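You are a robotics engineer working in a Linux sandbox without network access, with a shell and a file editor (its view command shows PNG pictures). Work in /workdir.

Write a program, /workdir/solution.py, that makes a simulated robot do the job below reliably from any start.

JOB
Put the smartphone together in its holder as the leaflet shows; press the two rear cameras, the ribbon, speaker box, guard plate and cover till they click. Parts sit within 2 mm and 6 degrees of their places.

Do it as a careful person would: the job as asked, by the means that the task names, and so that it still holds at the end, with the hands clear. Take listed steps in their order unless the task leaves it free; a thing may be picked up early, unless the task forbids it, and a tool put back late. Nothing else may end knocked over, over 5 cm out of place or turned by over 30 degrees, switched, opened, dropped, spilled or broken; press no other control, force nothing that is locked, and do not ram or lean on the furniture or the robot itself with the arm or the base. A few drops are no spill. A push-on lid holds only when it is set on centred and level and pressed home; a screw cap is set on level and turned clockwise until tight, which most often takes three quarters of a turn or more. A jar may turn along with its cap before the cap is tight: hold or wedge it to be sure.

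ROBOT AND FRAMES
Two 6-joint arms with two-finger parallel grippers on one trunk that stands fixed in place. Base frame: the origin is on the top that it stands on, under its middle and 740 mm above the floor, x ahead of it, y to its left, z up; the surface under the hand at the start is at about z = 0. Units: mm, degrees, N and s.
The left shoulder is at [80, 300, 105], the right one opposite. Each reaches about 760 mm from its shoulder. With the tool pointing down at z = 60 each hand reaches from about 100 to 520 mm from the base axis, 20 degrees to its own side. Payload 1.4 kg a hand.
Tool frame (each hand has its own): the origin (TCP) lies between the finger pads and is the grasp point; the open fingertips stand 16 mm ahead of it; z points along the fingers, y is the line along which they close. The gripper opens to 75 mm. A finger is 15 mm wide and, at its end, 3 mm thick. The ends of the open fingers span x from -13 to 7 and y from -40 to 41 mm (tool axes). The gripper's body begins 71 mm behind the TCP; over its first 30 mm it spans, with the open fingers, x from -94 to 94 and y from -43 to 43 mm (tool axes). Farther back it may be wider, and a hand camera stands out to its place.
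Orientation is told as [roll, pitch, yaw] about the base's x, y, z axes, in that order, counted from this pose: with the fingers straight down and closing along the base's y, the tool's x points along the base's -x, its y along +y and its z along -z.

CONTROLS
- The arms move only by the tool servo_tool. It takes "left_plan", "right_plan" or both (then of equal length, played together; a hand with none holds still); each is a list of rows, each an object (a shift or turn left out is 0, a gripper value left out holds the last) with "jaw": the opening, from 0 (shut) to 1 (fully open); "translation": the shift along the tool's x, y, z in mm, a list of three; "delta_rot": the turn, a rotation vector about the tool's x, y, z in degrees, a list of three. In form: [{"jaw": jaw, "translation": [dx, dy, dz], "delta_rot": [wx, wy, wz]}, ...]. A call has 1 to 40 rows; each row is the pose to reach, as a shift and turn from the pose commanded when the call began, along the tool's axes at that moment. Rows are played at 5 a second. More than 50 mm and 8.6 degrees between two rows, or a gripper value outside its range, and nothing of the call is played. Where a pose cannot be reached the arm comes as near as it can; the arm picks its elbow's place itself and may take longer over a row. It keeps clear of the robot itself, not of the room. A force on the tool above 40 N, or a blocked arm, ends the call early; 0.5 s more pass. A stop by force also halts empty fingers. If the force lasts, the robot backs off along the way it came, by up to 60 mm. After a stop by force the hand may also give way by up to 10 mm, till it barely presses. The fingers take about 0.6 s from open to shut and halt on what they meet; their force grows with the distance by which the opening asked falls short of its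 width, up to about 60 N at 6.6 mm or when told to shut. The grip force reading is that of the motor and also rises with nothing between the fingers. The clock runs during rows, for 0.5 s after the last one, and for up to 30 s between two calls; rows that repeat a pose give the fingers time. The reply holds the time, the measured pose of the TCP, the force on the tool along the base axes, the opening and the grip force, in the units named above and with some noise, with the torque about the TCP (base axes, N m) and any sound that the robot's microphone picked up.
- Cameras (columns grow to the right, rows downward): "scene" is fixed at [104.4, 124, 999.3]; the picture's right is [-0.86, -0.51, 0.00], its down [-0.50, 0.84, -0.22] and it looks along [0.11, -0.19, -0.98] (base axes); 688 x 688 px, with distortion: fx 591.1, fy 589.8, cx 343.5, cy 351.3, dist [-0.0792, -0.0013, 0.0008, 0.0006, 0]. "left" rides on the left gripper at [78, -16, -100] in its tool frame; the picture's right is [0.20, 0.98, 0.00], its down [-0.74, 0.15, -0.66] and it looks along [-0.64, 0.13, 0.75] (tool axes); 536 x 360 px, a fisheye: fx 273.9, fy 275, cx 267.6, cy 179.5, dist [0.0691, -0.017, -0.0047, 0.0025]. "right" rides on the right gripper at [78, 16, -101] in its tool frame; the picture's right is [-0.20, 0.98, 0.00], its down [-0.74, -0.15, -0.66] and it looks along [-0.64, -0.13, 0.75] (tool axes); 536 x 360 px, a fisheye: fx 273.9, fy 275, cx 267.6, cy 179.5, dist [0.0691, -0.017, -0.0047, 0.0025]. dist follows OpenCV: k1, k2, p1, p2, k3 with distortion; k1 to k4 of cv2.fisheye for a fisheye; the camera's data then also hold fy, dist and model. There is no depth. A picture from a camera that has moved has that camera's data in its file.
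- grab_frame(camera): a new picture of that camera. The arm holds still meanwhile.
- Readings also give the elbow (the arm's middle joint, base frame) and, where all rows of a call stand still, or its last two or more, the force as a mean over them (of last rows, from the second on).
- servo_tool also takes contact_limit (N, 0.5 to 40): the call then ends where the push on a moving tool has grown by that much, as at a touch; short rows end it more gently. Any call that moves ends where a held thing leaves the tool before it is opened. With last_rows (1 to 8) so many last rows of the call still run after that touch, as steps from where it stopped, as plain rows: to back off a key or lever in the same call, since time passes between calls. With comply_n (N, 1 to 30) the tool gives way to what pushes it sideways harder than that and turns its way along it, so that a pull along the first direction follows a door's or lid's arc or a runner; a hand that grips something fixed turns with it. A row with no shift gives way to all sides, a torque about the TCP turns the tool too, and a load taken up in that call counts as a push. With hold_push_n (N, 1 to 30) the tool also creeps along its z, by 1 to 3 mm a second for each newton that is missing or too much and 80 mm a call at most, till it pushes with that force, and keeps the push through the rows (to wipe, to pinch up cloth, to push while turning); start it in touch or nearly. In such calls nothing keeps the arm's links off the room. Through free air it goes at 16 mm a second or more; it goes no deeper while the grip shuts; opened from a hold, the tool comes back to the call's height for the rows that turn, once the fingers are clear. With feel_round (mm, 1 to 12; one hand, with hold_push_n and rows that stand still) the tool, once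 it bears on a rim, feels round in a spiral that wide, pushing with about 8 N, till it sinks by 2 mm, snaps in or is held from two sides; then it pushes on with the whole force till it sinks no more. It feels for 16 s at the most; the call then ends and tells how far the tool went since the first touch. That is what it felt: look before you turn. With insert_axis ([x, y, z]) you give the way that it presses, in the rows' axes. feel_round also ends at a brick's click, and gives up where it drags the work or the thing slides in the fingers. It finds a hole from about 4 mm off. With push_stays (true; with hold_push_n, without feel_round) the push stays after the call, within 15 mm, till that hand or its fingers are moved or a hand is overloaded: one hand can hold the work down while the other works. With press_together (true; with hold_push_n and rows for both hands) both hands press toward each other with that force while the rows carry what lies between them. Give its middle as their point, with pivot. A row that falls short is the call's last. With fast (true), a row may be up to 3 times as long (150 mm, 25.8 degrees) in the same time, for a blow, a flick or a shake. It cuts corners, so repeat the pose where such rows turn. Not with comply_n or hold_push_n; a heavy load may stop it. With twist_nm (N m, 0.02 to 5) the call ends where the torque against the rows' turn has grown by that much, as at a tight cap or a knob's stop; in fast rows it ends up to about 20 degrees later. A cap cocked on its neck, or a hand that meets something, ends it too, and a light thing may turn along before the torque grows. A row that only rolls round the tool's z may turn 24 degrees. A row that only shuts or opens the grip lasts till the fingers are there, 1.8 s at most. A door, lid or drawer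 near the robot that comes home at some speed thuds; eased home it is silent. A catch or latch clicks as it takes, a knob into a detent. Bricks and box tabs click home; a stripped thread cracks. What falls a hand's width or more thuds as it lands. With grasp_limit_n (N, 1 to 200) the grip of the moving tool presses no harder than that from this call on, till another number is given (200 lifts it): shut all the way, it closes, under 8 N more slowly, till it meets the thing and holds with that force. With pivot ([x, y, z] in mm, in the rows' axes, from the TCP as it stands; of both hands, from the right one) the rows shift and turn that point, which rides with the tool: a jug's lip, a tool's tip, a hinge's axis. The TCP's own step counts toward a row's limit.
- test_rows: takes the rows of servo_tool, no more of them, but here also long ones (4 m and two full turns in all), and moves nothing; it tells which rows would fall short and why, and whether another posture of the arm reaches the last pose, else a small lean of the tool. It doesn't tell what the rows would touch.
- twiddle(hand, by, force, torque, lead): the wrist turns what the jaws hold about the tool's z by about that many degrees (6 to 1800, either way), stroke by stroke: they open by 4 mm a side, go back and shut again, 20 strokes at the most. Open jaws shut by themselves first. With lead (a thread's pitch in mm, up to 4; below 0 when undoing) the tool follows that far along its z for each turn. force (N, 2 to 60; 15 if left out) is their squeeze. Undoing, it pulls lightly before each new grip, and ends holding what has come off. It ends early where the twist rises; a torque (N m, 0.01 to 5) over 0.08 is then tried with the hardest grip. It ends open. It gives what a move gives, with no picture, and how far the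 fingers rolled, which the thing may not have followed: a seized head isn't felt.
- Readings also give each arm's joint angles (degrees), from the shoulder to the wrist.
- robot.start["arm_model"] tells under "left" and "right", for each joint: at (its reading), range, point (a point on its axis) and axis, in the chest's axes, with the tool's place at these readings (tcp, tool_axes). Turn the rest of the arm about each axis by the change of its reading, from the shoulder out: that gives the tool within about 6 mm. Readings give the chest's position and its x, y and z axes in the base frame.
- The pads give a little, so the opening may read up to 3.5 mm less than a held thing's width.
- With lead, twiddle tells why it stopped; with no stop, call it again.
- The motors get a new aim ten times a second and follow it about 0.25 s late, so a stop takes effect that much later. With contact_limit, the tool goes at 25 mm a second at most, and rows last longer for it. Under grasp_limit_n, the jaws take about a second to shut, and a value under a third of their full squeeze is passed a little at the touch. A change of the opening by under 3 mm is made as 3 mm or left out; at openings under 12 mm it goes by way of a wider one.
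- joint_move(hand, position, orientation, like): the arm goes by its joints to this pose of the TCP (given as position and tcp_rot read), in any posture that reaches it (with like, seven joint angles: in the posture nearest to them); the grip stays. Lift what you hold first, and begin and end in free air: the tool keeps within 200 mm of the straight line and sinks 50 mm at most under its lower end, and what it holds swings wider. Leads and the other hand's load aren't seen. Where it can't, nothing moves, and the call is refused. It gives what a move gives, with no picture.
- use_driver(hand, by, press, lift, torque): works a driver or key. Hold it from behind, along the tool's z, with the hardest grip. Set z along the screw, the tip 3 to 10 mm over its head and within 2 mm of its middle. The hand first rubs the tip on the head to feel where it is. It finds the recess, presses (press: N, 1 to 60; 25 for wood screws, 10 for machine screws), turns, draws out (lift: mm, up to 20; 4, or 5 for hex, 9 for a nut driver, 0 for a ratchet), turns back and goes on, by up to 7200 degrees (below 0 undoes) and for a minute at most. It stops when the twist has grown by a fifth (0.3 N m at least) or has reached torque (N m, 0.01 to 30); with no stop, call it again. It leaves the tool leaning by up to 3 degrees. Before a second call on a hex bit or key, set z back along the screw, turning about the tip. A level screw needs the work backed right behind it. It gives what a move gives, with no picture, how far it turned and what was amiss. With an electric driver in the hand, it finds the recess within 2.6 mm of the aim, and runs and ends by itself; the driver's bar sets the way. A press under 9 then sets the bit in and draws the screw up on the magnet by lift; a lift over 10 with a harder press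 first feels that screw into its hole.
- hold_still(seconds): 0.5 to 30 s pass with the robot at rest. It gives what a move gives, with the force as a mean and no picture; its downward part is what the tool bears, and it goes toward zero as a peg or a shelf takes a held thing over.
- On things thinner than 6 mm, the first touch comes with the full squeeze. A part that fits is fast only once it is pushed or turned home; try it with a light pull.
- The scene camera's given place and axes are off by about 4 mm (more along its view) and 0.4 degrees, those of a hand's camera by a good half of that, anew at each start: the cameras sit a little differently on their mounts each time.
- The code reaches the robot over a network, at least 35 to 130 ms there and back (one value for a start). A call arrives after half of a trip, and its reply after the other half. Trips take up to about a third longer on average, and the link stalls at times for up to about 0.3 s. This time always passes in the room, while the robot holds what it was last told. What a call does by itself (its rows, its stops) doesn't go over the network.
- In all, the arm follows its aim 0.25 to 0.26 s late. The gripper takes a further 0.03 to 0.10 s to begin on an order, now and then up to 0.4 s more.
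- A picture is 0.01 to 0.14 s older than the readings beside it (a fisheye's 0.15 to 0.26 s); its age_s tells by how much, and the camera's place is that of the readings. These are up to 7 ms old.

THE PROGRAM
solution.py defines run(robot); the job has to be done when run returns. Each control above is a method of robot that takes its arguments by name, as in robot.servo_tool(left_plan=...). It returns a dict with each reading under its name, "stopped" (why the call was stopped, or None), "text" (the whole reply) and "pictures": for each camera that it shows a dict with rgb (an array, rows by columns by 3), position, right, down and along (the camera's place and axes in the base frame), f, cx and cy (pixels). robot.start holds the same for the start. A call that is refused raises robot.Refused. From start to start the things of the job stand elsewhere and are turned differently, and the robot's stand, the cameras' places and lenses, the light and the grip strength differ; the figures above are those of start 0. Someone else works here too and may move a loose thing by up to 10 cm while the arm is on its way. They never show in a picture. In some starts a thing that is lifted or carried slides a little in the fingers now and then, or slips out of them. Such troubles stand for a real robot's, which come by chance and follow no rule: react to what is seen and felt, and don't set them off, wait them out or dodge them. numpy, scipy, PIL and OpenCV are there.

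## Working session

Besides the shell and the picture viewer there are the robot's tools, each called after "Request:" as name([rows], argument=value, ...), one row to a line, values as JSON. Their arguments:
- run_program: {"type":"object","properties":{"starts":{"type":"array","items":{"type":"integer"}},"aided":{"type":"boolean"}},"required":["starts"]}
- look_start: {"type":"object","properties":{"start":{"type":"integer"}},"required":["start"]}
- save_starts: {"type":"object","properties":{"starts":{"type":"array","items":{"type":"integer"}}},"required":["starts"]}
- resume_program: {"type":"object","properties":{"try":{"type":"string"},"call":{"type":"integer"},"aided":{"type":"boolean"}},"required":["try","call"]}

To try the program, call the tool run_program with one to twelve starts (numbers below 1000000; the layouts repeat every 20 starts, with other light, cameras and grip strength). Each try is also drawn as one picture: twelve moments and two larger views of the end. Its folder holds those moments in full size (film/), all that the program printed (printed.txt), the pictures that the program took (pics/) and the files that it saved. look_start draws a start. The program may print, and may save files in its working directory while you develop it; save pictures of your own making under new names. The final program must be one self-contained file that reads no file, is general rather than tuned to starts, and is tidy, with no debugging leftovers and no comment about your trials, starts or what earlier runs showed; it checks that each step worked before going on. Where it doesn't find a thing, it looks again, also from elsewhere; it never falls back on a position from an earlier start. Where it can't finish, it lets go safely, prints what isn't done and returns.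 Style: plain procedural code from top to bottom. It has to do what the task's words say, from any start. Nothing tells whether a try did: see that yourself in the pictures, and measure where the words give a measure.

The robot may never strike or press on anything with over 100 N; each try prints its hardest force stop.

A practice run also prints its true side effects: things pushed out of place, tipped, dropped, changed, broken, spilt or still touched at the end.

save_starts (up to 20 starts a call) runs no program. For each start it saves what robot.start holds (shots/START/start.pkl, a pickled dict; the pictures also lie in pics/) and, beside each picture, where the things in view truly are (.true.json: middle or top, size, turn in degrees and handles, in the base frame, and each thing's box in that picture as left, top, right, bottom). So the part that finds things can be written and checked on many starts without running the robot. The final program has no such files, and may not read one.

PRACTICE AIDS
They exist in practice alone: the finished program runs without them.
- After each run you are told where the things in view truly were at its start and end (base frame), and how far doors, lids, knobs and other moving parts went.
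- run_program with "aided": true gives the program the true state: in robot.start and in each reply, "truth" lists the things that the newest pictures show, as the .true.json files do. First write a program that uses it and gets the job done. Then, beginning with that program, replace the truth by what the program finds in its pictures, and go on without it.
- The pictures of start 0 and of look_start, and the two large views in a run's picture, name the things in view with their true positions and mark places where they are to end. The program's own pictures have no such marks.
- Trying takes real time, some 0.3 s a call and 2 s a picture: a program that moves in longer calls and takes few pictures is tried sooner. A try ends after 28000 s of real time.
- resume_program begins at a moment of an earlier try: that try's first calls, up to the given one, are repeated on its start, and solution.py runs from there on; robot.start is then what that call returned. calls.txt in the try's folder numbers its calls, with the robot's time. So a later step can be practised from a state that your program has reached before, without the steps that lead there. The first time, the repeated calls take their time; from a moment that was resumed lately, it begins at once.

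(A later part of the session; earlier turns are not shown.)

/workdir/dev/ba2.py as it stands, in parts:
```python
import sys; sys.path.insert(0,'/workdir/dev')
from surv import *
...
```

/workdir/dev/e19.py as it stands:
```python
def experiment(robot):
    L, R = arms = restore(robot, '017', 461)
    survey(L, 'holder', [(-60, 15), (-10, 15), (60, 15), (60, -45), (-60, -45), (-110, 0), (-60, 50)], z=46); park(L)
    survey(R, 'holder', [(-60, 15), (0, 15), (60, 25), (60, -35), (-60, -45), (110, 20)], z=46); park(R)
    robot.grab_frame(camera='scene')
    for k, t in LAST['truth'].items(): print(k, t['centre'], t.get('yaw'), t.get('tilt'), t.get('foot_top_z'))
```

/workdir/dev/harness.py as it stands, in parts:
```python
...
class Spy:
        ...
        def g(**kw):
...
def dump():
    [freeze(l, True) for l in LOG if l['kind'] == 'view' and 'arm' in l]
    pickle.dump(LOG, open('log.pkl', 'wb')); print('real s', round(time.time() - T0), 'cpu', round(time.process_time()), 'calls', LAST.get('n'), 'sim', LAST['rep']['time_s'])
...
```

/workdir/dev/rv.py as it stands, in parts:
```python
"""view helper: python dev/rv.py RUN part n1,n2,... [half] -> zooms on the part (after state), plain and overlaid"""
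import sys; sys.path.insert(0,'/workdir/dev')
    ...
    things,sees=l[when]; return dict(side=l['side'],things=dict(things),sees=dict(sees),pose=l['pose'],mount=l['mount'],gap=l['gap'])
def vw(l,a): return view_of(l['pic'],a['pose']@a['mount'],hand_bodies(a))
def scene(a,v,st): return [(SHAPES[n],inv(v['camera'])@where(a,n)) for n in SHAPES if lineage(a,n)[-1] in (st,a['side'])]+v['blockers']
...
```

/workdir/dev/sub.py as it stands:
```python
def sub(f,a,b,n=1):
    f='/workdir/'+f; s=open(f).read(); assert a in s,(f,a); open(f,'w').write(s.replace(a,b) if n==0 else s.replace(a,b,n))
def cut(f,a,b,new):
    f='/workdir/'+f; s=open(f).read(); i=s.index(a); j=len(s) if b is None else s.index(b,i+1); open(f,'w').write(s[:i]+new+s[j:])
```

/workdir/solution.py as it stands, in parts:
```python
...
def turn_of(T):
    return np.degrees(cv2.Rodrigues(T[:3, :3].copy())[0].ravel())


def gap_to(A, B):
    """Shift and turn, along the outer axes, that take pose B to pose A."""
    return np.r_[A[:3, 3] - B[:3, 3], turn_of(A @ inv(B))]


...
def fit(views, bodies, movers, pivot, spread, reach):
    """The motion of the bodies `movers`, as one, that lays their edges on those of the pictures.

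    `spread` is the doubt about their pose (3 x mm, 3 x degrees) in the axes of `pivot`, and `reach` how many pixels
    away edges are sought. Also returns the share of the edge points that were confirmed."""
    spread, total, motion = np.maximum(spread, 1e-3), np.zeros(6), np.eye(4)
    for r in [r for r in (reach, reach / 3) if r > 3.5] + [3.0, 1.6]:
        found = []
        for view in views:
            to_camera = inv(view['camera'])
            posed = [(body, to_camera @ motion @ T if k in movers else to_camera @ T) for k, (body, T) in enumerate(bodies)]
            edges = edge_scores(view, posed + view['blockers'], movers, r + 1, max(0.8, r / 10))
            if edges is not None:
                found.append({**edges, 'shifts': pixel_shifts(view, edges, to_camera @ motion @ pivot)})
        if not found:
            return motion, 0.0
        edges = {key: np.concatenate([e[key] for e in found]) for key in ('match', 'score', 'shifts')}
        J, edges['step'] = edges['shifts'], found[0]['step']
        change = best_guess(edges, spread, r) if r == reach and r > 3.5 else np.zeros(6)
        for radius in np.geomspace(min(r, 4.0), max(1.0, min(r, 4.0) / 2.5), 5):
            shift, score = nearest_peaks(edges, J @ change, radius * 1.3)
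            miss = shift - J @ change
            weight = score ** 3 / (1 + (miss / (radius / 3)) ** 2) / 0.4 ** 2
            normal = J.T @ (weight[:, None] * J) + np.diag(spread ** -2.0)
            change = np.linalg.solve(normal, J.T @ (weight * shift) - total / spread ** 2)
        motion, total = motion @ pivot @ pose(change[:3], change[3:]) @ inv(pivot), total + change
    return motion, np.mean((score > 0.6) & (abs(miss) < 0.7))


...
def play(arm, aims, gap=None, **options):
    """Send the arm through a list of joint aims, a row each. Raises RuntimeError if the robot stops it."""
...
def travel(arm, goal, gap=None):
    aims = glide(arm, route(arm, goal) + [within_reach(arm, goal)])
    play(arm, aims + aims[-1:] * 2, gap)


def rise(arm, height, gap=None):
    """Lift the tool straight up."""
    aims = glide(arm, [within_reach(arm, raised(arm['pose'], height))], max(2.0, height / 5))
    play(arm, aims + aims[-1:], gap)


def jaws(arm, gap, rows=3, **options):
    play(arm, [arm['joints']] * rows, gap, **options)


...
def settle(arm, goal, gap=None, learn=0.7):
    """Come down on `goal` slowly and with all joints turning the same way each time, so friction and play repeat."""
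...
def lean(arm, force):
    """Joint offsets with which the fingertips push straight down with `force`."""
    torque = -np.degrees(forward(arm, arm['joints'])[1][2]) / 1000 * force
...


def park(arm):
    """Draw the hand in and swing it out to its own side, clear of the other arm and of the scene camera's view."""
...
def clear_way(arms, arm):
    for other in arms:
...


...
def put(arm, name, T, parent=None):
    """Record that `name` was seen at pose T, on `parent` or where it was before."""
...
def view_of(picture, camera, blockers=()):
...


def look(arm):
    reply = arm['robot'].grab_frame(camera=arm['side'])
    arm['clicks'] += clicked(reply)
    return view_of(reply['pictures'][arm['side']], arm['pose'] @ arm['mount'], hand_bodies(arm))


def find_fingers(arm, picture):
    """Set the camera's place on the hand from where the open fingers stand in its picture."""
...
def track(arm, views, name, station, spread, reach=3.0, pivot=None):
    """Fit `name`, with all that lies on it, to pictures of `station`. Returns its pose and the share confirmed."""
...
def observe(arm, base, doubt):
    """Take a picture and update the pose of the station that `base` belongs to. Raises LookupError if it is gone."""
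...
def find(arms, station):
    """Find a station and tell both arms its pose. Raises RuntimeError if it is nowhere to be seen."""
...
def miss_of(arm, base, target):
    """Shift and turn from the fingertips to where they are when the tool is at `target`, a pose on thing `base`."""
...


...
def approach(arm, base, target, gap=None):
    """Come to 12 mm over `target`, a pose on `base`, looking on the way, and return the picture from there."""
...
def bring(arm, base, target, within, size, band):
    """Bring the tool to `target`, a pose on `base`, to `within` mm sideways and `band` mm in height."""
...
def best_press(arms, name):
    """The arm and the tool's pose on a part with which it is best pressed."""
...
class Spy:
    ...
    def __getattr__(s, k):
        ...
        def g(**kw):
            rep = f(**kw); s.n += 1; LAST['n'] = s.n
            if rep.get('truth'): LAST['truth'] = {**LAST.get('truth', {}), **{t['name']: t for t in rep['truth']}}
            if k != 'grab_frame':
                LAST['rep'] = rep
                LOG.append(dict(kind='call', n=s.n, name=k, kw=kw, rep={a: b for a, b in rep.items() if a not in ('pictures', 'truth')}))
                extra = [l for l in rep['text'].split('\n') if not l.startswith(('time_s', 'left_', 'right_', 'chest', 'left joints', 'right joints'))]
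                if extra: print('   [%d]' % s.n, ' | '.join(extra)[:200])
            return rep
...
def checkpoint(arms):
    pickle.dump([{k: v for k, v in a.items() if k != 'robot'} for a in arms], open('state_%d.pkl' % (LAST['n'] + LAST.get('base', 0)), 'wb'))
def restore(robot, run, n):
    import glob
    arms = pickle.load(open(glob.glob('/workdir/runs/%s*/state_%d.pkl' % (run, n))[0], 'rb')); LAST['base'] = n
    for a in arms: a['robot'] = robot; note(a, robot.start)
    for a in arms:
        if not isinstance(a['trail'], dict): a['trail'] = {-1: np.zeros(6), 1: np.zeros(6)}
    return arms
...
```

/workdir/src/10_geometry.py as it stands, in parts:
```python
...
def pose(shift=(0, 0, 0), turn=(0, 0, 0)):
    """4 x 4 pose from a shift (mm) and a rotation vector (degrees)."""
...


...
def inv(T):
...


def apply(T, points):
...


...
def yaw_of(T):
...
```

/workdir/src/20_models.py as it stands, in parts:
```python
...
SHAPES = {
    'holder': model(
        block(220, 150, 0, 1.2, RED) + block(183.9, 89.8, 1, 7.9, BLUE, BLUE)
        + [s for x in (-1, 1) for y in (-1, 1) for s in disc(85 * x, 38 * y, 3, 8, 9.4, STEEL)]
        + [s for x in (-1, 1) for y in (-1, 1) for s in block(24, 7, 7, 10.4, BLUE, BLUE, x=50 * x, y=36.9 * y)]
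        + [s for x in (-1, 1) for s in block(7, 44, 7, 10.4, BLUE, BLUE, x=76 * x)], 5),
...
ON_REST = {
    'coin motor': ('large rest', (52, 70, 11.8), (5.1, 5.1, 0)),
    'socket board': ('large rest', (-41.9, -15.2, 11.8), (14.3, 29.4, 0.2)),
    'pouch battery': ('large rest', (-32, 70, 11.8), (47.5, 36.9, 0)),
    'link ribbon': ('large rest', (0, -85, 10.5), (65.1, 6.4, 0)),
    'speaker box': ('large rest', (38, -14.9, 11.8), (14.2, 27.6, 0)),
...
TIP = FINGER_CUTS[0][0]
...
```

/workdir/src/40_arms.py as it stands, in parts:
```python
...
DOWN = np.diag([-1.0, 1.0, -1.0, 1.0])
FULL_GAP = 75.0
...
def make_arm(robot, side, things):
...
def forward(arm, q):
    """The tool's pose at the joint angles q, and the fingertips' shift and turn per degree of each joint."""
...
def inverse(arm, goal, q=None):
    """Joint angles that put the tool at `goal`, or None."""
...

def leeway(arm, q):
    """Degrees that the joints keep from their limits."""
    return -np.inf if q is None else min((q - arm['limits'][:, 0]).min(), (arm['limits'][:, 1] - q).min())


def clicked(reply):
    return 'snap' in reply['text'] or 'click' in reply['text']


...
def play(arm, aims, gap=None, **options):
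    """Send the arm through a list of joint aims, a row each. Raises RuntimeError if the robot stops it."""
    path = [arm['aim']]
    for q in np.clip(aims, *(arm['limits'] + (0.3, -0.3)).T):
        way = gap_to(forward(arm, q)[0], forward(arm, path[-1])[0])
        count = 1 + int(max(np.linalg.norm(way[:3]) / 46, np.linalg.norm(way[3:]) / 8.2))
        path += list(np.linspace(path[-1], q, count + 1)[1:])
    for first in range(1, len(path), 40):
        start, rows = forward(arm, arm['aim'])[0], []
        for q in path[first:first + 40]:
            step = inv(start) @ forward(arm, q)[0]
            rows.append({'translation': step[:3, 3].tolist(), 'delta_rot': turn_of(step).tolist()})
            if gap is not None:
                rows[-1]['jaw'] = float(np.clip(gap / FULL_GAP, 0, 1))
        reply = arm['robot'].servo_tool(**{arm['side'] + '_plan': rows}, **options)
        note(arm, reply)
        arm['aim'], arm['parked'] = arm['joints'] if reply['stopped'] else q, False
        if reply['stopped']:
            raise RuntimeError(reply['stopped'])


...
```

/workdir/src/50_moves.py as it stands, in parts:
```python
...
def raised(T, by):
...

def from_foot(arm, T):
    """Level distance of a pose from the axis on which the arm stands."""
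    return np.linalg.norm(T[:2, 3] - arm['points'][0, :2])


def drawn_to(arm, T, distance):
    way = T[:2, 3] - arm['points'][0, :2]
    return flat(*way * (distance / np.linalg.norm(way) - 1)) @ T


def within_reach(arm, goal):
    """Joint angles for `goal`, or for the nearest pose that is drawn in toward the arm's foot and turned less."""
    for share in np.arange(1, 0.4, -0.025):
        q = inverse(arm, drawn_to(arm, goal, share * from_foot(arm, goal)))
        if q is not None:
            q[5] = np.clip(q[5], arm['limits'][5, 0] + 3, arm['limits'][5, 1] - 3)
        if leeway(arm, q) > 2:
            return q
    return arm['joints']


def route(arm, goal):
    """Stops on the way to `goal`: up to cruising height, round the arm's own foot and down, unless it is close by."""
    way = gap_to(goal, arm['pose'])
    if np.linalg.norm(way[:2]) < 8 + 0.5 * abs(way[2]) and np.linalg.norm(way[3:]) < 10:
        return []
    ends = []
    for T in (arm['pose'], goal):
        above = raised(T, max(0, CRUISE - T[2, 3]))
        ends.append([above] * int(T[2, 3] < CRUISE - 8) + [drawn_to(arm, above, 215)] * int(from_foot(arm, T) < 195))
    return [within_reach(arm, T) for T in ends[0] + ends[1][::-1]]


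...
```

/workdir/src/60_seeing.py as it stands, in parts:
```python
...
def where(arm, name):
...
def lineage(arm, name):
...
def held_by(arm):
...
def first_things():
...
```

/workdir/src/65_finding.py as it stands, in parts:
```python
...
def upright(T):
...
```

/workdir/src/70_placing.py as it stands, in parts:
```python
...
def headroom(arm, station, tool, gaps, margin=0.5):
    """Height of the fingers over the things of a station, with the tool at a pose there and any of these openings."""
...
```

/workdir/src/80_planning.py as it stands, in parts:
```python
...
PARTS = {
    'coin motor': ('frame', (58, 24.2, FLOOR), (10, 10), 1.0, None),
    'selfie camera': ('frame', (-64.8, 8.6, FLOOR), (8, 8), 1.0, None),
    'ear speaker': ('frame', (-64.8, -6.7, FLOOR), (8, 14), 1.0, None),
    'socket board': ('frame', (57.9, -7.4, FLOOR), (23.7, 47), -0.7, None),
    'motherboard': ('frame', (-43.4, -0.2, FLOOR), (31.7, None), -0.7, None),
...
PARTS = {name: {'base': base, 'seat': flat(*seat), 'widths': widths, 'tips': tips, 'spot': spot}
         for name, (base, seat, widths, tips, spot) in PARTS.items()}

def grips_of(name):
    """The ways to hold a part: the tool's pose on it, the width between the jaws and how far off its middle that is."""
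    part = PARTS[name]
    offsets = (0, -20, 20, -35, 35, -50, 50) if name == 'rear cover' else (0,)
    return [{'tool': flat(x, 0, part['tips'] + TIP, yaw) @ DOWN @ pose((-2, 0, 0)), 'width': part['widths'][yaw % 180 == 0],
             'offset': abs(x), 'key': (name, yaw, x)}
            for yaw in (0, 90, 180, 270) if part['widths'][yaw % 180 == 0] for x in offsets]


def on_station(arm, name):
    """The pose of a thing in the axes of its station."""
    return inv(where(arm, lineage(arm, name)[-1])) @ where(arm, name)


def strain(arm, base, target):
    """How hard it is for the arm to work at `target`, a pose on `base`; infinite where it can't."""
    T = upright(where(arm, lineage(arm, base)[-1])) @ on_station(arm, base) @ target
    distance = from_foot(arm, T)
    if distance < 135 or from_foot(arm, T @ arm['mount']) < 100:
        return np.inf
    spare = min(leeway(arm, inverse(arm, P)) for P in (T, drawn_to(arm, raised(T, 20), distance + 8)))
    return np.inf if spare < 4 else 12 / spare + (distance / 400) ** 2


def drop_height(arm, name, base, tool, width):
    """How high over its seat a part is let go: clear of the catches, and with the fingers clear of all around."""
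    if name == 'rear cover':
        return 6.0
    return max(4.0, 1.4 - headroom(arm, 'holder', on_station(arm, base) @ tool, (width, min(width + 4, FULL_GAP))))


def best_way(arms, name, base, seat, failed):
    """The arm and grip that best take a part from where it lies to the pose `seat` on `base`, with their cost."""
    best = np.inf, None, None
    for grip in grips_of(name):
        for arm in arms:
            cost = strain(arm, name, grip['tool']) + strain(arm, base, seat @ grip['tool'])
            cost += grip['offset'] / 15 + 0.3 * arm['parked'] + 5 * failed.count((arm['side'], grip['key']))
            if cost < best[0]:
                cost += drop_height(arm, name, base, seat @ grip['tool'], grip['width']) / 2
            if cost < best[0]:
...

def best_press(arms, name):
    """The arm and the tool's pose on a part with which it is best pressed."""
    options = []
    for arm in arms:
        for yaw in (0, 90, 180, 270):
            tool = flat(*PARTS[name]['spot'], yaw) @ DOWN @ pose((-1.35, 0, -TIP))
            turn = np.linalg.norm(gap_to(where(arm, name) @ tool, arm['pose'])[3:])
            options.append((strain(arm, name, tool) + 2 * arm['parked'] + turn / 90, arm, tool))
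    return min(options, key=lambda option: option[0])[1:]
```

```bash
cd /workdir && cat > /tmp/e.py <<'E'
import sys; sys.path.insert(0,'/workdir/dev')
from sub import *
cut('src/40_arms.py','def leeway(','def clicked','''def from_foot(arm, T):
    """Level distance of a pose from the axis on which the arm stands."""
    return np.linalg.norm(T[:2, 3] - arm['points'][0, :2])


def leeway(arm, q):
    """Degrees, or steps of 3 mm, that the joints keep from their limits and the hand from the arm's own foot."""
    if q is None:
        return -np.inf
    return min((q - arm['limits'][:, 0]).min(), (arm['limits'][:, 1] - q).min(), 2 * (146 - q[2]),
               (from_foot(arm, forward(arm, q)[0] @ arm['mount']) - 82) / 3)


''')
sub('src/40_arms.py',"""        arm['aim'], arm['parked'] = arm['joints'] if reply['stopped'] else q, False
        if reply['stopped']:
            raise RuntimeError(reply['stopped'])
""","""        trouble = reply['stopped'] or 'out of reach' in reply['text'] and 'out of reach'
        arm['aim'], arm['parked'] = arm['joints'] if trouble else q, False
        if trouble:
            raise RuntimeError(trouble)
""")
cut('src/50_moves.py','def from_foot','def drawn_to','')
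cut('src/50_moves.py','def within_reach','def route','''def within_reach(arm, goal):
    """Joint angles for `goal`, or for the nearest pose that lies more in the middle of the reach and is turned less."""
    distance = from_foot(arm, goal)
    for shift in range(0, 200, 6):
        q = inverse(arm, drawn_to(arm, goal, distance + shift * np.sign(300 - distance)))
        if q is not None:
            q[5] = np.clip(q[5], arm['limits'][5, 0] + 3, arm['limits'][5, 1] - 3)
        if leeway(arm, q) > 2:
            return q
    return arm['joints']


''')
cut('src/80_planning.py','def grips_of','def best_press','''def grips_of(name):
    """The ways to hold a part: the tool's pose on it, the width between the jaws, and how awkward that is."""
    part, grips = PARTS[name], []
    for pitch in (0, 12, -12, 24):
        for offset in (0, -20, 20, -35, 35, -50, 50) if name == 'rear cover' else (0,):
            for yaw in (0, 90, 180, 270):
                tool = flat(offset, 0, part['tips'], yaw) @ DOWN @ pose(turn=(0, pitch, 0)) @ pose((-2, 0, -TIP))
                grips.append({'tool': tool, 'width': part['widths'][yaw % 180 == 0], 'key': (name, yaw, offset, pitch),
                              'cost': abs(offset) / 20 + abs(pitch) / 6})
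    return [grip for grip in grips if grip['width']]


def on_station(arm, name):
    """The pose of a thing in the axes of its station."""
    return inv(where(arm, lineage(arm, name)[-1])) @ where(arm, name)


def strain(arm, base, target):
    """How hard it is for the arm to work at `target`, a pose on `base`; infinite where it can't."""
    T = upright(where(arm, lineage(arm, base)[-1])) @ on_station(arm, base) @ target
    if from_foot(arm, T) > 540:
        return np.inf
    spare = min(leeway(arm, inverse(arm, raised(T, height))) for height in (0, 12))
    return np.inf if spare < 3 else 12 / (spare - 2) + (from_foot(arm, T) / 400) ** 2


def drop_height(arm, name, base, tool, width):
    """How high over its seat a part is let go: clear of the catches, and with the fingers clear of all around."""
    least = 2.0 if base == 'holder' else 6.0 if name == 'rear cover' else 4.0
    return max(least, 1.4 - headroom(arm, 'holder', on_station(arm, base) @ tool, (width, min(width + 4, FULL_GAP))))


def takings(arms, name, failed):
    """The arms and grips that can take a part from where it lies, or the one that holds it, each with its cost."""
    options = [(0.0, arm, arm['grip']) for arm in arms if held_by(arm) == name]
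    options = options or [(strain(arm, name, grip['tool']) + grip['cost'] + 0.3 * arm['parked'], arm, grip)
                          for arm in arms for grip in grips_of(name)]
    options = [(cost + 4 * failed.count((arm['side'], grip['key'])), arm, grip) for cost, arm, grip in options]
    return sorted((option for option in options if option[0] < np.inf), key=lambda option: option[0])


def best_way(options, name, base, seat):
    """Of the ways to take a part, the one that best brings it to the pose `seat` on `base`: cost, arm and grip."""
    best = np.inf, None, None
    for cost, arm, grip in options:
        if cost < best[0]:
            cost += strain(arm, base, seat @ grip['tool'])
        if cost < best[0]:
            cost += drop_height(arm, name, base, seat @ grip['tool'], grip['width']) / 2
        if cost < best[0]:
            best = cost, arm, grip
    return best


def free_spots(arm, name):
    """Poses on the table beside the holder, in the holder's axes, where a part can lie with room for the fingers."""
    others = [(station, abs(SHAPES[station]['points']).max(0)[:2] + 14) for station in arm['sees'] if station != name]
    for spot in (flat(x, y, 0, yaw) for x in (0, -70, 70) for y in (-125, 125) for yaw in range(0, 360, 30)):
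        T = where(arm, 'holder') @ spot
        outline = apply(T, SHAPES[name]['points'])
        if np.linalg.norm(T[:2, 3]) > 150 and not any(
                (abs(apply(inv(where(arm, station)), outline)[:, :2]) < half).all(1).any() for station, half in others):
            yield raised(spot, -SHAPES[name]['points'][:, 2].min())


def plan(arms, name, failed):
    """Arm, grip, and the pose on a thing that a part goes to next: its seat or, where no hand can turn it far
    enough in one go, a spot on the table from which it is taken anew."""
    part, options = PARTS[name], takings(arms, name, failed)
    best = *best_way(options, name, part['base'], part['seat']), part['base'], part['seat']
    for spot in free_spots(arms[0], name) if best[0] > 13 else ():
        cost, arm, grip = best_way(options, name, 'holder', spot)
        if cost + 4 < best[0]:
            later = [{**each, 'things': {**each['things'], name: ('holder', spot)}} for each in arms]
            cost += best_way(takings(later, name, []), name, part['base'], part['seat'])[0]
            if cost < best[0]:
                best = cost, arm, grip, 'holder', spot
    if best[0] == np.inf:
        raise RuntimeError('no hand can reach the %s' % name)
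    return best[1:]


''')
E
python /tmp/e.py; python - <<'E'
import sys; sys.path.insert(0,'/workdir/dev')
from lib import *
import json
L=pickle.load(open('/workdir/dev/layouts.pkl','rb'))
for n in range(20):
    t={}
    for f in glob.glob(f'/workdir/shots/{n}/pics/*.true.json'):
        for x in json.load(open(f))['things']: t[x['name']]=x
    for name,(st,pl,_) in ON_REST.items():
        if name in t and name in ('large camera','speaker box','pouch battery','link ribbon'): L[n,st]=flat(*t[name]['centre'][:2],0,t[name]['yaw'])@flat(-pl[0],-pl[1])
    L[n,'rear cover']=flat(*t['rear cover']['centre'][:2],0,t['rear cover']['yaw'])
    if 'smartphone frame' in t: L[n,'holder']=flat(*t['smartphone frame']['centre'][:2],0,-90)
pickle.dump(L,open('/workdir/dev/layouts.pkl','wb'))
E
cat > dev/pl.py <<'E'
import sys; sys.path.insert(0,'/workdir/dev')
from lib import *
Ls=pickle.load(open('dev/layouts.pkl','rb'))
class R: pass
for n in range(20):
    r=R(); r.start=pickle.load(open(f'shots/{n}/start.pkl','rb')); things=first_things()
    arms=[make_arm(r,s,things) for s in ('left','right')]
    t=time.time()
    for a in arms: a['sees']={s:Ls[n,s] for s in ('holder','small rest','large rest','rear cover')}; a['parked']=True
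    out=[]
    for name,p in PARTS.items():
      for k in range(2):
        try: a,g,base,seat=plan(arms,name,[])
        except RuntimeError: out.append(name[:4]+':NONE'); break
        c=strain(a,name,g['tool'])+strain(a,base,seat@g['tool'])
        out.append('%s%d%s%s/%.0f'%(a['side'][0].upper(),g['key'][1],'%+d'%g['key'][2] if g['key'][2] else '','p%d'%g['key'][3] if g['key'][3] else '',drop_height(a,name,base,seat@g['tool'],g['width']))+('(%.0f)'%c if c>4.5 else '')+('>%s'%[*seat[:2,3].tolist(),round(yaw_of(seat))] if base=='holder' else ''))
        for b in arms: b['parked']=b is not a
        things[name]=(base,seat)
        if base!='holder': break
      things[name]=(p['base'],p['seat'])
    print(n,' '.join(out),'%.0fs'%(time.time()-t))
E
python dev/pl.py
```

```text
0 R90/4 L0/4 L0/4 R180/6 L90/5 L90/4 L0/4 R180/4 R180/4 L90/4 R90/4 L90/4 R180/6 1s
1 R180/4 L0/4 L0/4 R180/6 L90/5 L90/4 L0/4 R180/4 R180/4(6) L90/4 R180/4 L90/4 R180/6 1s
2 R180/4 L90/4 L90/4 R90/6 L90/5 L180p24/5 L90/4 R90/4 R180/4 L90/4 R180/4 L0/4 L0/6 1s
3 R90/4 R180/4 L90/4 R180/6 L90/5 R180/4 R180/4 R90/4 R0p12/4 L90/4 R90/4 R180/4 R180/6 1s
4 R180/4 L0/4 L0/4 R180/6 L90/5 L0/4 L0/4 R90/4 R180/4(10) L90/4 R180/4 L0/4 R180p-12/6 1s
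5 R0/4 R180/4 R90/4 R0/6 R90/5 R180/4 R180/4 R0/4 R0/4 R90/4 R0/4 R180/4 R0/6 1s
6 R90/4 R90/4 L90/4 R180/6 L90/5(5) R180/4 R180/4 R90/4 R0p24/4 L90/4 R90/4 R180/4 R180-35/6 2s
7 R90/4 L90/4 L90/4 R180/6 L90p-12/6 R90/4 L0p-12/4 R180/4 R0p12/4 L90p-12/4 R90/4 R90/4 R0+20/6(5) 1s
8 R0/4 R90/4 R90/4 R0/6 R90/5 R90/4 R180/4 R90/4 R0/4 R90/4 R0/4 R90/4 R180/6 1s
9 R90/4 L0/4 L0/4 R180/6 L90/5 L90/4 L90/4 R180/4 R180/4 L90/4 R180/4 L90/4 R180/6 1s
10 R0/4 R180/4 R180/4 R180/6 R90/5 R180/4 R180/4 R180/4 R0/4 R90/4 R0/4 R180/4 R180/6 1s
11 R180/4 L0/4 L0/4 R180/6 L90/5 L90/4 L0/4 R180/4 R180/4 L90/4 R180/4 L90/4 R180+20/6 1s
12 R90/4 L90/4 L0/4 R90/6 L90/5 L90/4 L0/4 R90/4 R0p24/4(5) L90/4 R90/4 L90/4 R0/2>[70.0, 125.0, 0] R180/6 4s
13 R0/4 R180/4 R180/4 R0/6 R90/5 R180/4 R180/4 R0/4 R0p12/4 R90/4 R0/4 R180/4 R180/6 1s
14 R180/4 L90/4 L0/4 R180/6 L90/5 L90/4 L90/4(6) R180/4 R180/4 L90/4 R180/4 L90/4 R180p-12/6 2s
15 R180/4 L0/4 L0/4 R180/6 L90/5 L90/4 L0/4 R180/4 R180/4 L90/4 R180/4 L0/4 R180p-12/6 1s
16 R180/4 L0/4 L0/4 R180/6 L90/5 L90/4 L90/4 R180/4 R180/4 L90/4 R180/4 L90/4 R180/6 1s
17 R90/4 L0/4 L90/4 R180/6 L90/5 L0/4 L0/4 R90/4 R180/4(10) L90/4 R90/4 L90/4 R180p-12/6 1s
18 R180/4 L0/4 L0/4 R90/6 L90/5 L90/4(5) larg:NONE R90/4 R180/4(5) L90/4 R180/4 L0/4 L180/2>[-70.0, 125.0, 0] L0/6 4s
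19 R0/4 R180/4 R180/4 R0/6 R90/5 R180/4 R180/4 R90/4 R0/4 R90/4 R0/4 R180/4 R180/6 1s
```

```bash
cd /workdir && cat > src/90_job.py <<'E'
# ---------------------------------------------------------------- the job


def offset_of(arm, name):
    """Shift and turn of a part from its seat."""
    part = PARTS[name]
    return gap_to(inv(where(arm, part['base']) @ part['seat']) @ where(arm, name), np.eye(4))


def follow_held(arm, view, station):
    """Update the pose of the held part in the hand."""
    name = held_by(arm)
    T, share = track(arm, [view], name, station, (0.3, 0.3, 0.1, 0.7, 0.7, 0.5))
    put(arm, name, T)
    return share


def pick(arm, name, grip):
    station, width = lineage(arm, name)[-1], grip['width']
    view = approach(arm, name, grip['tool'], min(FULL_GAP, width + 16))
    if station != name:
        T, share = track(arm, [view], name, station, (1, 1, 0.01, 0.01, 0.01, 3), 6)
        put(arm, name, T)
    bring(arm, name, grip['tool'], 1.0, (12, 12), 0.5)
    jaws(arm, width - 2.5, 8, grasp_limit_n=15)
    view = observe(arm, name, 2) if station != name else look(arm)
    # The jaws centre the part between them and turn it square.
    inside = inv(grip['tool']) @ grip['tool'] @ inv(arm['pose']) @ where(arm, name)
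    error = gap_to(inside @ grip['tool'], np.eye(4))
    arm['things'][name], arm['grip'] = (arm['side'], pose(error[:3] * (1, 0, 1), error[3:] * (0, 1, 0)) @ inv(grip['tool'])), grip
    rise(arm, 14)
    follow_held(arm, look(arm), 'holder')


def place(arm, name, base, seat):
    width = arm['grip']['width']
    follow_held(arm, approach(arm, base, seat @ inv(arm['things'][name][1])), 'holder')
    tool = seat @ inv(arm['things'][name][1])
    target = raised(tool, drop_height(arm, name, base, tool, width))
    size = abs(SHAPES[name]['points'] - arm['grip']['tool'][:3, 3]).max(0)[:2]
    bring(arm, base, target, 3 if base == 'holder' else 0.5 if name == 'rear cover' else 0.3, size, 0.6)
    jaws(arm, min(width + 4, FULL_GAP), 4)
    arm['things'][name] = base, seat


def examine(arm, name):
    """Look at a part in the phone from two sides and update its pose. Returns the share of its edges confirmed."""
    rise(arm, 12)
    jaws(arm, FULL_GAP)
    first = observe(arm, name, 5)
    seen_from = inv(where(arm, 'frame')) @ first['camera']
    above = where(arm, name) @ flat(0, 0, 30 + TIP, yaw_of(inv(where(arm, name)) @ arm['pose'] @ DOWN))
    turned = max((above @ flat(0, 0, 0, turn) @ DOWN for turn in (-70, 70)), key=lambda T: leeway(arm, inverse(arm, T)))
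    travel(arm, turned)
    second = observe(arm, name, 8)
    first['camera'] = where(arm, 'frame') @ seen_from
    T, share = track(arm, [first, second], name, 'holder', (1.5, 1.5, 1, 5, 5, 5), 6)
    put(arm, name, T)
    return share


def press(arm, name, tool):
    """Press on a part with the shut fingertips, harder and harder, until it clicks."""
    approach(arm, name, raised(tool, -4), 0)
    for _ in range(3):
        settle(arm, where(arm, name) @ raised(tool, -0.3), 0, 0)
        observe(arm, name, 3)
        if np.linalg.norm(miss_of(arm, name, tool)[:2]) < 1.5:
            break
    rest, clicks = arm['joints'], arm['clicks']
    for force in (9, 15, 21, 27, 33):
        aim = rest + lean(arm, force)
        play(arm, list(np.linspace(arm['aim'], aim, 5)[1:]) + [aim] * 3)
        if arm['clicks'] > clicks:
            break
    play(arm, list(np.linspace(arm['aim'], rest, 5)[1:]) + [rest])
    return arm['clicks'] > clicks


def install(arms, name):
    part, failed = PARTS[name], []
    while arms[0]['things'].get(name, [None])[0] != part['base']:
        arm, grip, base, seat = plan(arms, name, failed)
        clear_way(arms, arm)
        pick(arm, name, grip)
        place(arm, name, base, seat)
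    examine(arm, name)
    if part['spot']:
        arm, tool = best_press(arms, name)
        clear_way(arms, arm)
        press(arm, name, tool)
        examine(arm, name)


def run(robot):
    things = first_things()
    arms = [make_arm(robot, side, things) for side in ('left', 'right')]
    for arm in arms:
        park(arm)
        if find_fingers(arm, robot.grab_frame(camera=arm['side'])['pictures'][arm['side']]) < 0.6:
            find_fingers(arm, robot.start['pictures'][arm['side']])
    for station in ('small rest', 'holder', 'large rest'):
        find(arms, station)
    for name in PARTS:
        if name == 'rear cover':
            find(arms, name)
        install(arms, name)
    for arm in arms:
        park(arm)
E
cat > dev/harness.py <<'E'


# ================================================================ dev harness
import pickle, time, traceback
np.set_printoptions(suppress=True, linewidth=200, precision=2)
LOG = []; T0 = time.time(); LAST = {'n': 0}; OUT = open('trace.txt', 'w')
def say(*a): print('[%d]' % (LAST['n'] + LAST.get('base', 0)), *a, file=OUT, flush=True)
class Spy:
    def __init__(s, r): s.r = r; s.start = r.start; s.Refused = r.Refused; s.n = 0
    def __getattr__(s, k):
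        f = getattr(s.r, k)
        def g(**kw):
            rep = f(**kw); s.n += 1; LAST['n'] = s.n
            if rep.get('truth'): LAST['truth'] = {**LAST.get('truth', {}), **{t['name']: t for t in rep['truth']}}
            if k != 'grab_frame':
                LAST['rep'] = rep
                LOG.append(dict(kind='call', n=s.n + LAST.get('base', 0), name=k, kw=kw, rep={a: b for a, b in rep.items() if a not in ('pictures', 'truth')}))
            extra = [l for l in rep['text'].split('\n') if not l.startswith(('time_s', 'left_', 'right_', 'chest', 'left joints', 'right joints', 'taken'))]
            if extra: say('   >>', ' | '.join(extra)[:200])
            return rep
        return g
_look = look
def look(arm):
    [freeze(l, True) for l in [l for l in LOG if l['kind'] == 'view'][-1:]]
    v = _look(arm); pic = {**v['lens'], 'rgb': cv2.imencode('.png', v['lens']['rgb'])[1]} if False else v['lens']
    LOG.append(dict(kind='view', n=LAST['n'] + LAST.get('base', 0), side=arm['side'], pic={k: x for k, x in pic.items() if k != 'rgb'}, jpg=cv2.imencode('.jpg', pic['rgb'], [1, 97, cv2.IMWRITE_JPEG_SAMPLING_FACTOR, 0x111111])[1], tag=LAST.get('tag'), arm=arm))
    freeze(LOG[-1])
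    return v
def freeze(l, late=False):
    if 'arm' not in l: return
    a = l['arm']
    if not late:
        l.update(pose=a['pose'].copy(), mount=a['mount'].copy(), gap=a['gap'], aim=a['aim'].copy(), joints=a['joints'].copy(), before=(dict(a['things']), dict(a['sees'])), truth=LAST.get('truth'))
    else:
        l.update(after=(dict(a['things']), dict(a['sees']))); del l['arm']
def thaw(): [freeze(l, True) for l in [l for l in LOG if l['kind'] == 'view'][-1:]]
def dump():
    thaw()
    pickle.dump(LOG, open('log.pkl', 'wb')); print('real s', round(time.time() - T0), 'cpu', round(time.process_time()), 'calls', LAST.get('n'), 'sim', LAST['rep']['time_s'])
def checkpoint(arms):
    pickle.dump([{k: v for k, v in a.items() if k != 'robot'} for a in arms], open('state_%d.pkl' % (LAST['n'] + LAST.get('base', 0)), 'wb'))
def restore(robot, run, n):
    import glob
    arms = pickle.load(open(glob.glob('/workdir/runs/%s*/state_%d.pkl' % (run, n))[0], 'rb')); LAST['base'] = n
    for a in arms: a['robot'] = robot
    return arms
def show(T): return np.r_[T[:3, 3], turn_of(T)].round(2)
def truth(name):
    t = LAST.get('truth', {}).get(name); f = LAST.get('truth', {}).get('smartphone frame')
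    return '' if t is None else 'TRUE tilt %s z %s yaw %s' % (t.get('tilt'), t.get('foot_top_z'), t['yaw'] - (f['yaw'] if f else 0))
def spy(fname, before=None, after=None):
    if fname not in globals(): return
    f = globals()[fname]
    def g(*a, **k):
        if before: before(*a, **k)
        try: r = f(*a, **k)
        except (RuntimeError, LookupError) as e:
            if not getattr(e, 'told', False): say('  !!', fname, repr(e)); e.told = True
            raise
        if after: after(r, *a, **k)
        return r
    globals()[fname] = g
exec(open('/workdir/dev/spies.py').read()) if False else None
E
cat > dev/spies.py <<'E'
spy('play', before=lambda *a, **k: thaw())
spy('install', before=lambda arms, name: (LAST.update(tag=name), say('==', name), checkpoint(arms)))
spy('plan', after=lambda r, arms, name, failed: say('  plan', r[0]['side'], r[1]['key'][1:], r[2]))
spy('find_fingers', after=lambda r, arm, pic: say('fingers %.2f' % r))
spy('recognise', after=lambda r, arm, view, st, spot, half: say('recognise', st, np.round(spot), None if r is None else show(r)))
spy('sight', after=lambda r, arm, view, st, doubt: (r < 0.62 or 'rec' in [f.name[:3] for f in traceback.extract_stack()]) and say('   sight', st, doubt, '%.2f' % r))
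spy('bring', before=lambda *a: LAST.update(b0=LAST['n']), after=lambda r, arm, base, target, *a: say('  brought', miss_of(arm, base, target), 'calls', LAST['n'] - LAST['b0']))
spy('follow_held', after=lambda r, arm, *a: say('  held %.2f' % r, show(arm['grip']['tool'] @ arm['things'][held_by(arm)][1]), 'gap', arm['gap']))
spy('examine', after=lambda r, arm, name: say('  examined %.2f' % r, offset_of(arm, name), truth(name)))
spy('press', after=lambda r, arm, name, tool: say('  pressed', r, arm['side'], miss_of(arm, name, tool)))
spy('observe'); spy('settle')
_run = run
def run(robot):
    try: (experiment if 'experiment' in globals() else _run)(Spy(robot))
    finally: dump()
E
sed -i '/^exec(open/d' dev/harness.py
cat > mk.sh <<'E'
#!/bin/sh
cd /workdir
if [ -n "$1" ]; then (cat src/[0-9]*.py dev/harness.py dev/spies.py; for f in "$@"; do [ $f = - ] || cat dev/$f.py; done) > solution.py; else cat src/[0-9]*.py > solution.py; fi
python -m py_compile solution.py
E
python - <<'E'
import sys; sys.path.insert(0,'/workdir/dev')
from sub import *
sub('dev/rv.py',"def vw(l,a): return view_of(l['pic'],","def vw(l,a): return view_of({**l['pic'],'rgb':cv2.imdecode(l['jpg'],1)} if 'jpg' in l else l['pic'],")
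sub('src/90_job.py',"inside = inv(grip['tool']) @ grip['tool'] @ inv(arm['pose']) @ where(arm, name)\n    error = gap_to(inside @ grip['tool'], np.eye(4))","error = gap_to(inv(arm['pose']) @ where(arm, name) @ grip['tool'], np.eye(4))")
E
./mk.sh -; df -h /workdir | tail -1; du -sh runs
```

```text
/dev/vda        252G  4.2G   78G   6% /
1.1G	runs
```

Request:
run_program(starts=[1,3], aided=true)

```text
start 1: the program crashed; ended at 507 s after 337 calls; force stops 0; side effects: none; picture: runs/025_start1/film.png
truly, at the start (base frame, mm): ear speaker middle [305.0, 261.0, 13.0], turned -92.0 degrees; selfie camera middle [303.0, 206.0, 13.0], turned -92.0 degrees; coin motor middle [381.0, -345.0, 13.0], turned -88.0 degrees; motherboard middle [390.0, 245.0, 12.0], turned -92.0 degrees; socket board middle [292.0, -254.0, 13.0], turned -88.0 degrees; pouch battery middle [378.0, -261.0, 13.0], turned -88.0 degrees; finger reader middle [301.0, 151.0, 12.0], turned -92.0 degrees; large camera middle [239.0, 249.0, 15.0], turned -92.0 degrees; small camera middle [236.0, 174.0, 14.0], turned -92.0 degrees; link ribbon middle [224.0, -299.0, 10.0], turned -88.0 degrees; speaker box middle [295.0, -334.0, 12.0], turned -88.0 degrees; guard plate middle [384.0, 165.0, 12.0], turned -92.0 degrees; rear cover middle [462.0, -71.0, 4.0], turned 100.0 degrees; large parts rest middle [309.0, -296.0, 6.0], turned -88.0 degrees; green slim plug middle [395.0, 406.0, 4.0], turned -90.0 degrees; small parts rest middle [318.0, 205.0, 6.0], turned -92.0 degrees
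truly, at the end (base frame, mm): ear speaker middle [286.0, 25.0, 13.0], turned -90.0 degrees; selfie camera middle [301.0, 25.0, 13.0], turned -89.0 degrees; coin motor middle [317.0, -98.0, 13.0], turned -89.0 degrees; motherboard middle [293.0, 3.0, 13.0], turned -90.0 degrees; socket board middle [285.0, -98.0, 13.0], turned -91.0 degrees; pouch battery middle [292.0, -50.0, 13.0], turned -90.0 degrees; finger reader middle [301.0, 151.0, 12.0], turned -92.0 degrees; large camera middle [316.0, 22.0, 15.0], turned -89.0 degrees; small camera middle [316.0, 7.0, 15.0], turned -91.0 degrees; link ribbon middle [225.0, -299.0, 10.0], turned -88.0 degrees; speaker box middle [295.0, -334.0, 12.0], turned -88.0 degrees; guard plate middle [327.0, 74.0, 3.0], turned -98.0 degrees; rear cover middle [462.0, -71.0, 4.0], turned 100.0 degrees; smartphone frame middle [293.0, -40.0, 12.0], turned -90.0 degrees; small parts rest middle [318.0, 205.0, 6.0], turned -92.0 degrees; large parts rest middle [309.0, -296.0, 6.0], turned -88.0 degrees
real s 1079 cpu 33 calls 337 sim 506.7
Traceback (most recent call last):
  File "solution.py", line 1248, in run
    try: (experiment if 'experiment' in globals() else _run)(Spy(robot))
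         ~~~~~~~~~~~~~~~~~~~~~~~~~~~~~~~~~~~~~~~~~~~~~~~~~~~^^^^^^^^^^^^
  File "solution.py", line 1170, in run
    install(arms, name)
    ~~~~~~~^^^^^^^^^^^^
  File "solution.py", line 1228, in g
    try: r = f(*a, **k)
             ~^^^^^^^^^
  File "solution.py", line 1149, in install
    place(arm, name, base, seat)
    ~~~~~^^^^^^^^^^^^^^^^^^^^^^^
  File "solution.py", line 1100, in place
    follow_held(arm, approach(arm, base, seat @ inv(arm['things'][name][1])), 'holder')
                     ~~~~~~~~^^^^^^^^^^^^^^^^^^^^^^^^^^^^^^^^^^^^^^^^^^^^^^^
  File "solution.py", line 919, in approach
    travel(arm, raised(goal, max(38, CRUISE - goal[2, 3])), gap)
    ~~~~~~^^^^^^^^^^^^^^^^^^^^^^^^^^^^^^^^^^^^^^^^^^^^^^^^^^^^^^
  File "solution.py", line 659, in travel
    play(arm, aims + aims[-1:] * 2, gap)
    ~~~~^^^^^^^^^^^^^^^^^^^^^^^^^^^^^^^^
  File "solution.py", line 1228, in g
    try: r = f(*a, **k)
             ~^^^^^^^^^
  File "solution.py", line 573, in play
    raise RuntimeError(trouble)
RuntimeError: stopped in row 9 (left hand): the held thing left the tool; the commanded pose is now the measured one

start 3: the program ran to its end; ended at 774 s after 513 calls; force stops 0; side effects: none; picture: runs/025_start3/film.png
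truly, at the start (base frame, mm): ear speaker middle [183.0, 144.0, 13.0], turned -60.0 degrees; selfie camera middle [210.0, 96.0, 13.0], turned -60.0 degrees; coin motor middle [336.0, -480.0, 13.0], turned -100.0 degrees; motherboard middle [264.0, 176.0, 12.0], turned -60.0 degrees; socket board middle [269.0, -373.0, 13.0], turned -100.0 degrees; pouch battery middle [351.0, -397.0, 13.0], turned -100.0 degrees; finger reader middle [238.0, 49.0, 12.0], turned -60.0 degrees; large camera middle [134.0, 98.0, 15.0], turned -60.0 degrees; small camera middle [172.0, 34.0, 14.0], turned -60.0 degrees; link ribbon middle [193.0, -402.0, 10.0], turned -100.0 degrees; speaker box middle [255.0, -451.0, 12.0], turned -100.0 degrees; guard plate middle [301.0, 105.0, 12.0], turned -60.0 degrees; rear cover middle [418.0, -168.0, 4.0], turned 84.0 degrees; green slim plug middle [395.0, 306.0, 4.0], turned -90.0 degrees; green wide plug middle [394.0, 346.0, 4.0], turned -90.0 degrees; yellow round plug middle [397.0, 394.0, 5.0], turned -90.0 degrees
truly, at the end (base frame, mm): coin motor middle [317.0, -198.0, 13.0], turned -90.0 degrees; motherboard middle [292.0, -96.0, 13.0], turned -90.0 degrees; socket board middle [285.0, -198.0, 13.0], turned -90.0 degrees; pouch battery middle [292.0, -150.0, 13.0], turned -90.0 degrees; finger reader middle [292.0, -90.0, 17.0], turned -103.0 degrees; large camera middle [316.0, -78.0, 15.0], turned -90.0 degrees; small camera middle [316.0, -92.0, 15.0], turned -90.0 degrees; link ribbon middle [273.0, -149.0, 15.0], turned -90.0 degrees; guard plate middle [285.0, -86.0, 16.0], turned -90.0 degrees; rear cover middle [293.0, -140.0, 16.0], turned -90.0 degrees; black dock lead middle [290.0, 501.0, 2.0]; large parts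 rest middle [276.0, -417.0, 6.0], turned -100.0 degrees; yellow dock lead middle [290.0, 414.0, 2.0]; green dock lead middle [290.0, 325.0, 2.0]; black slim plug middle [395.0, 482.0, 4.0], turned -90.0 degrees; yellow wide plug middle [394.0, 434.0, 4.0], turned -90.0 degrees
real s 1746 cpu 50 calls 513 sim 774.0
```

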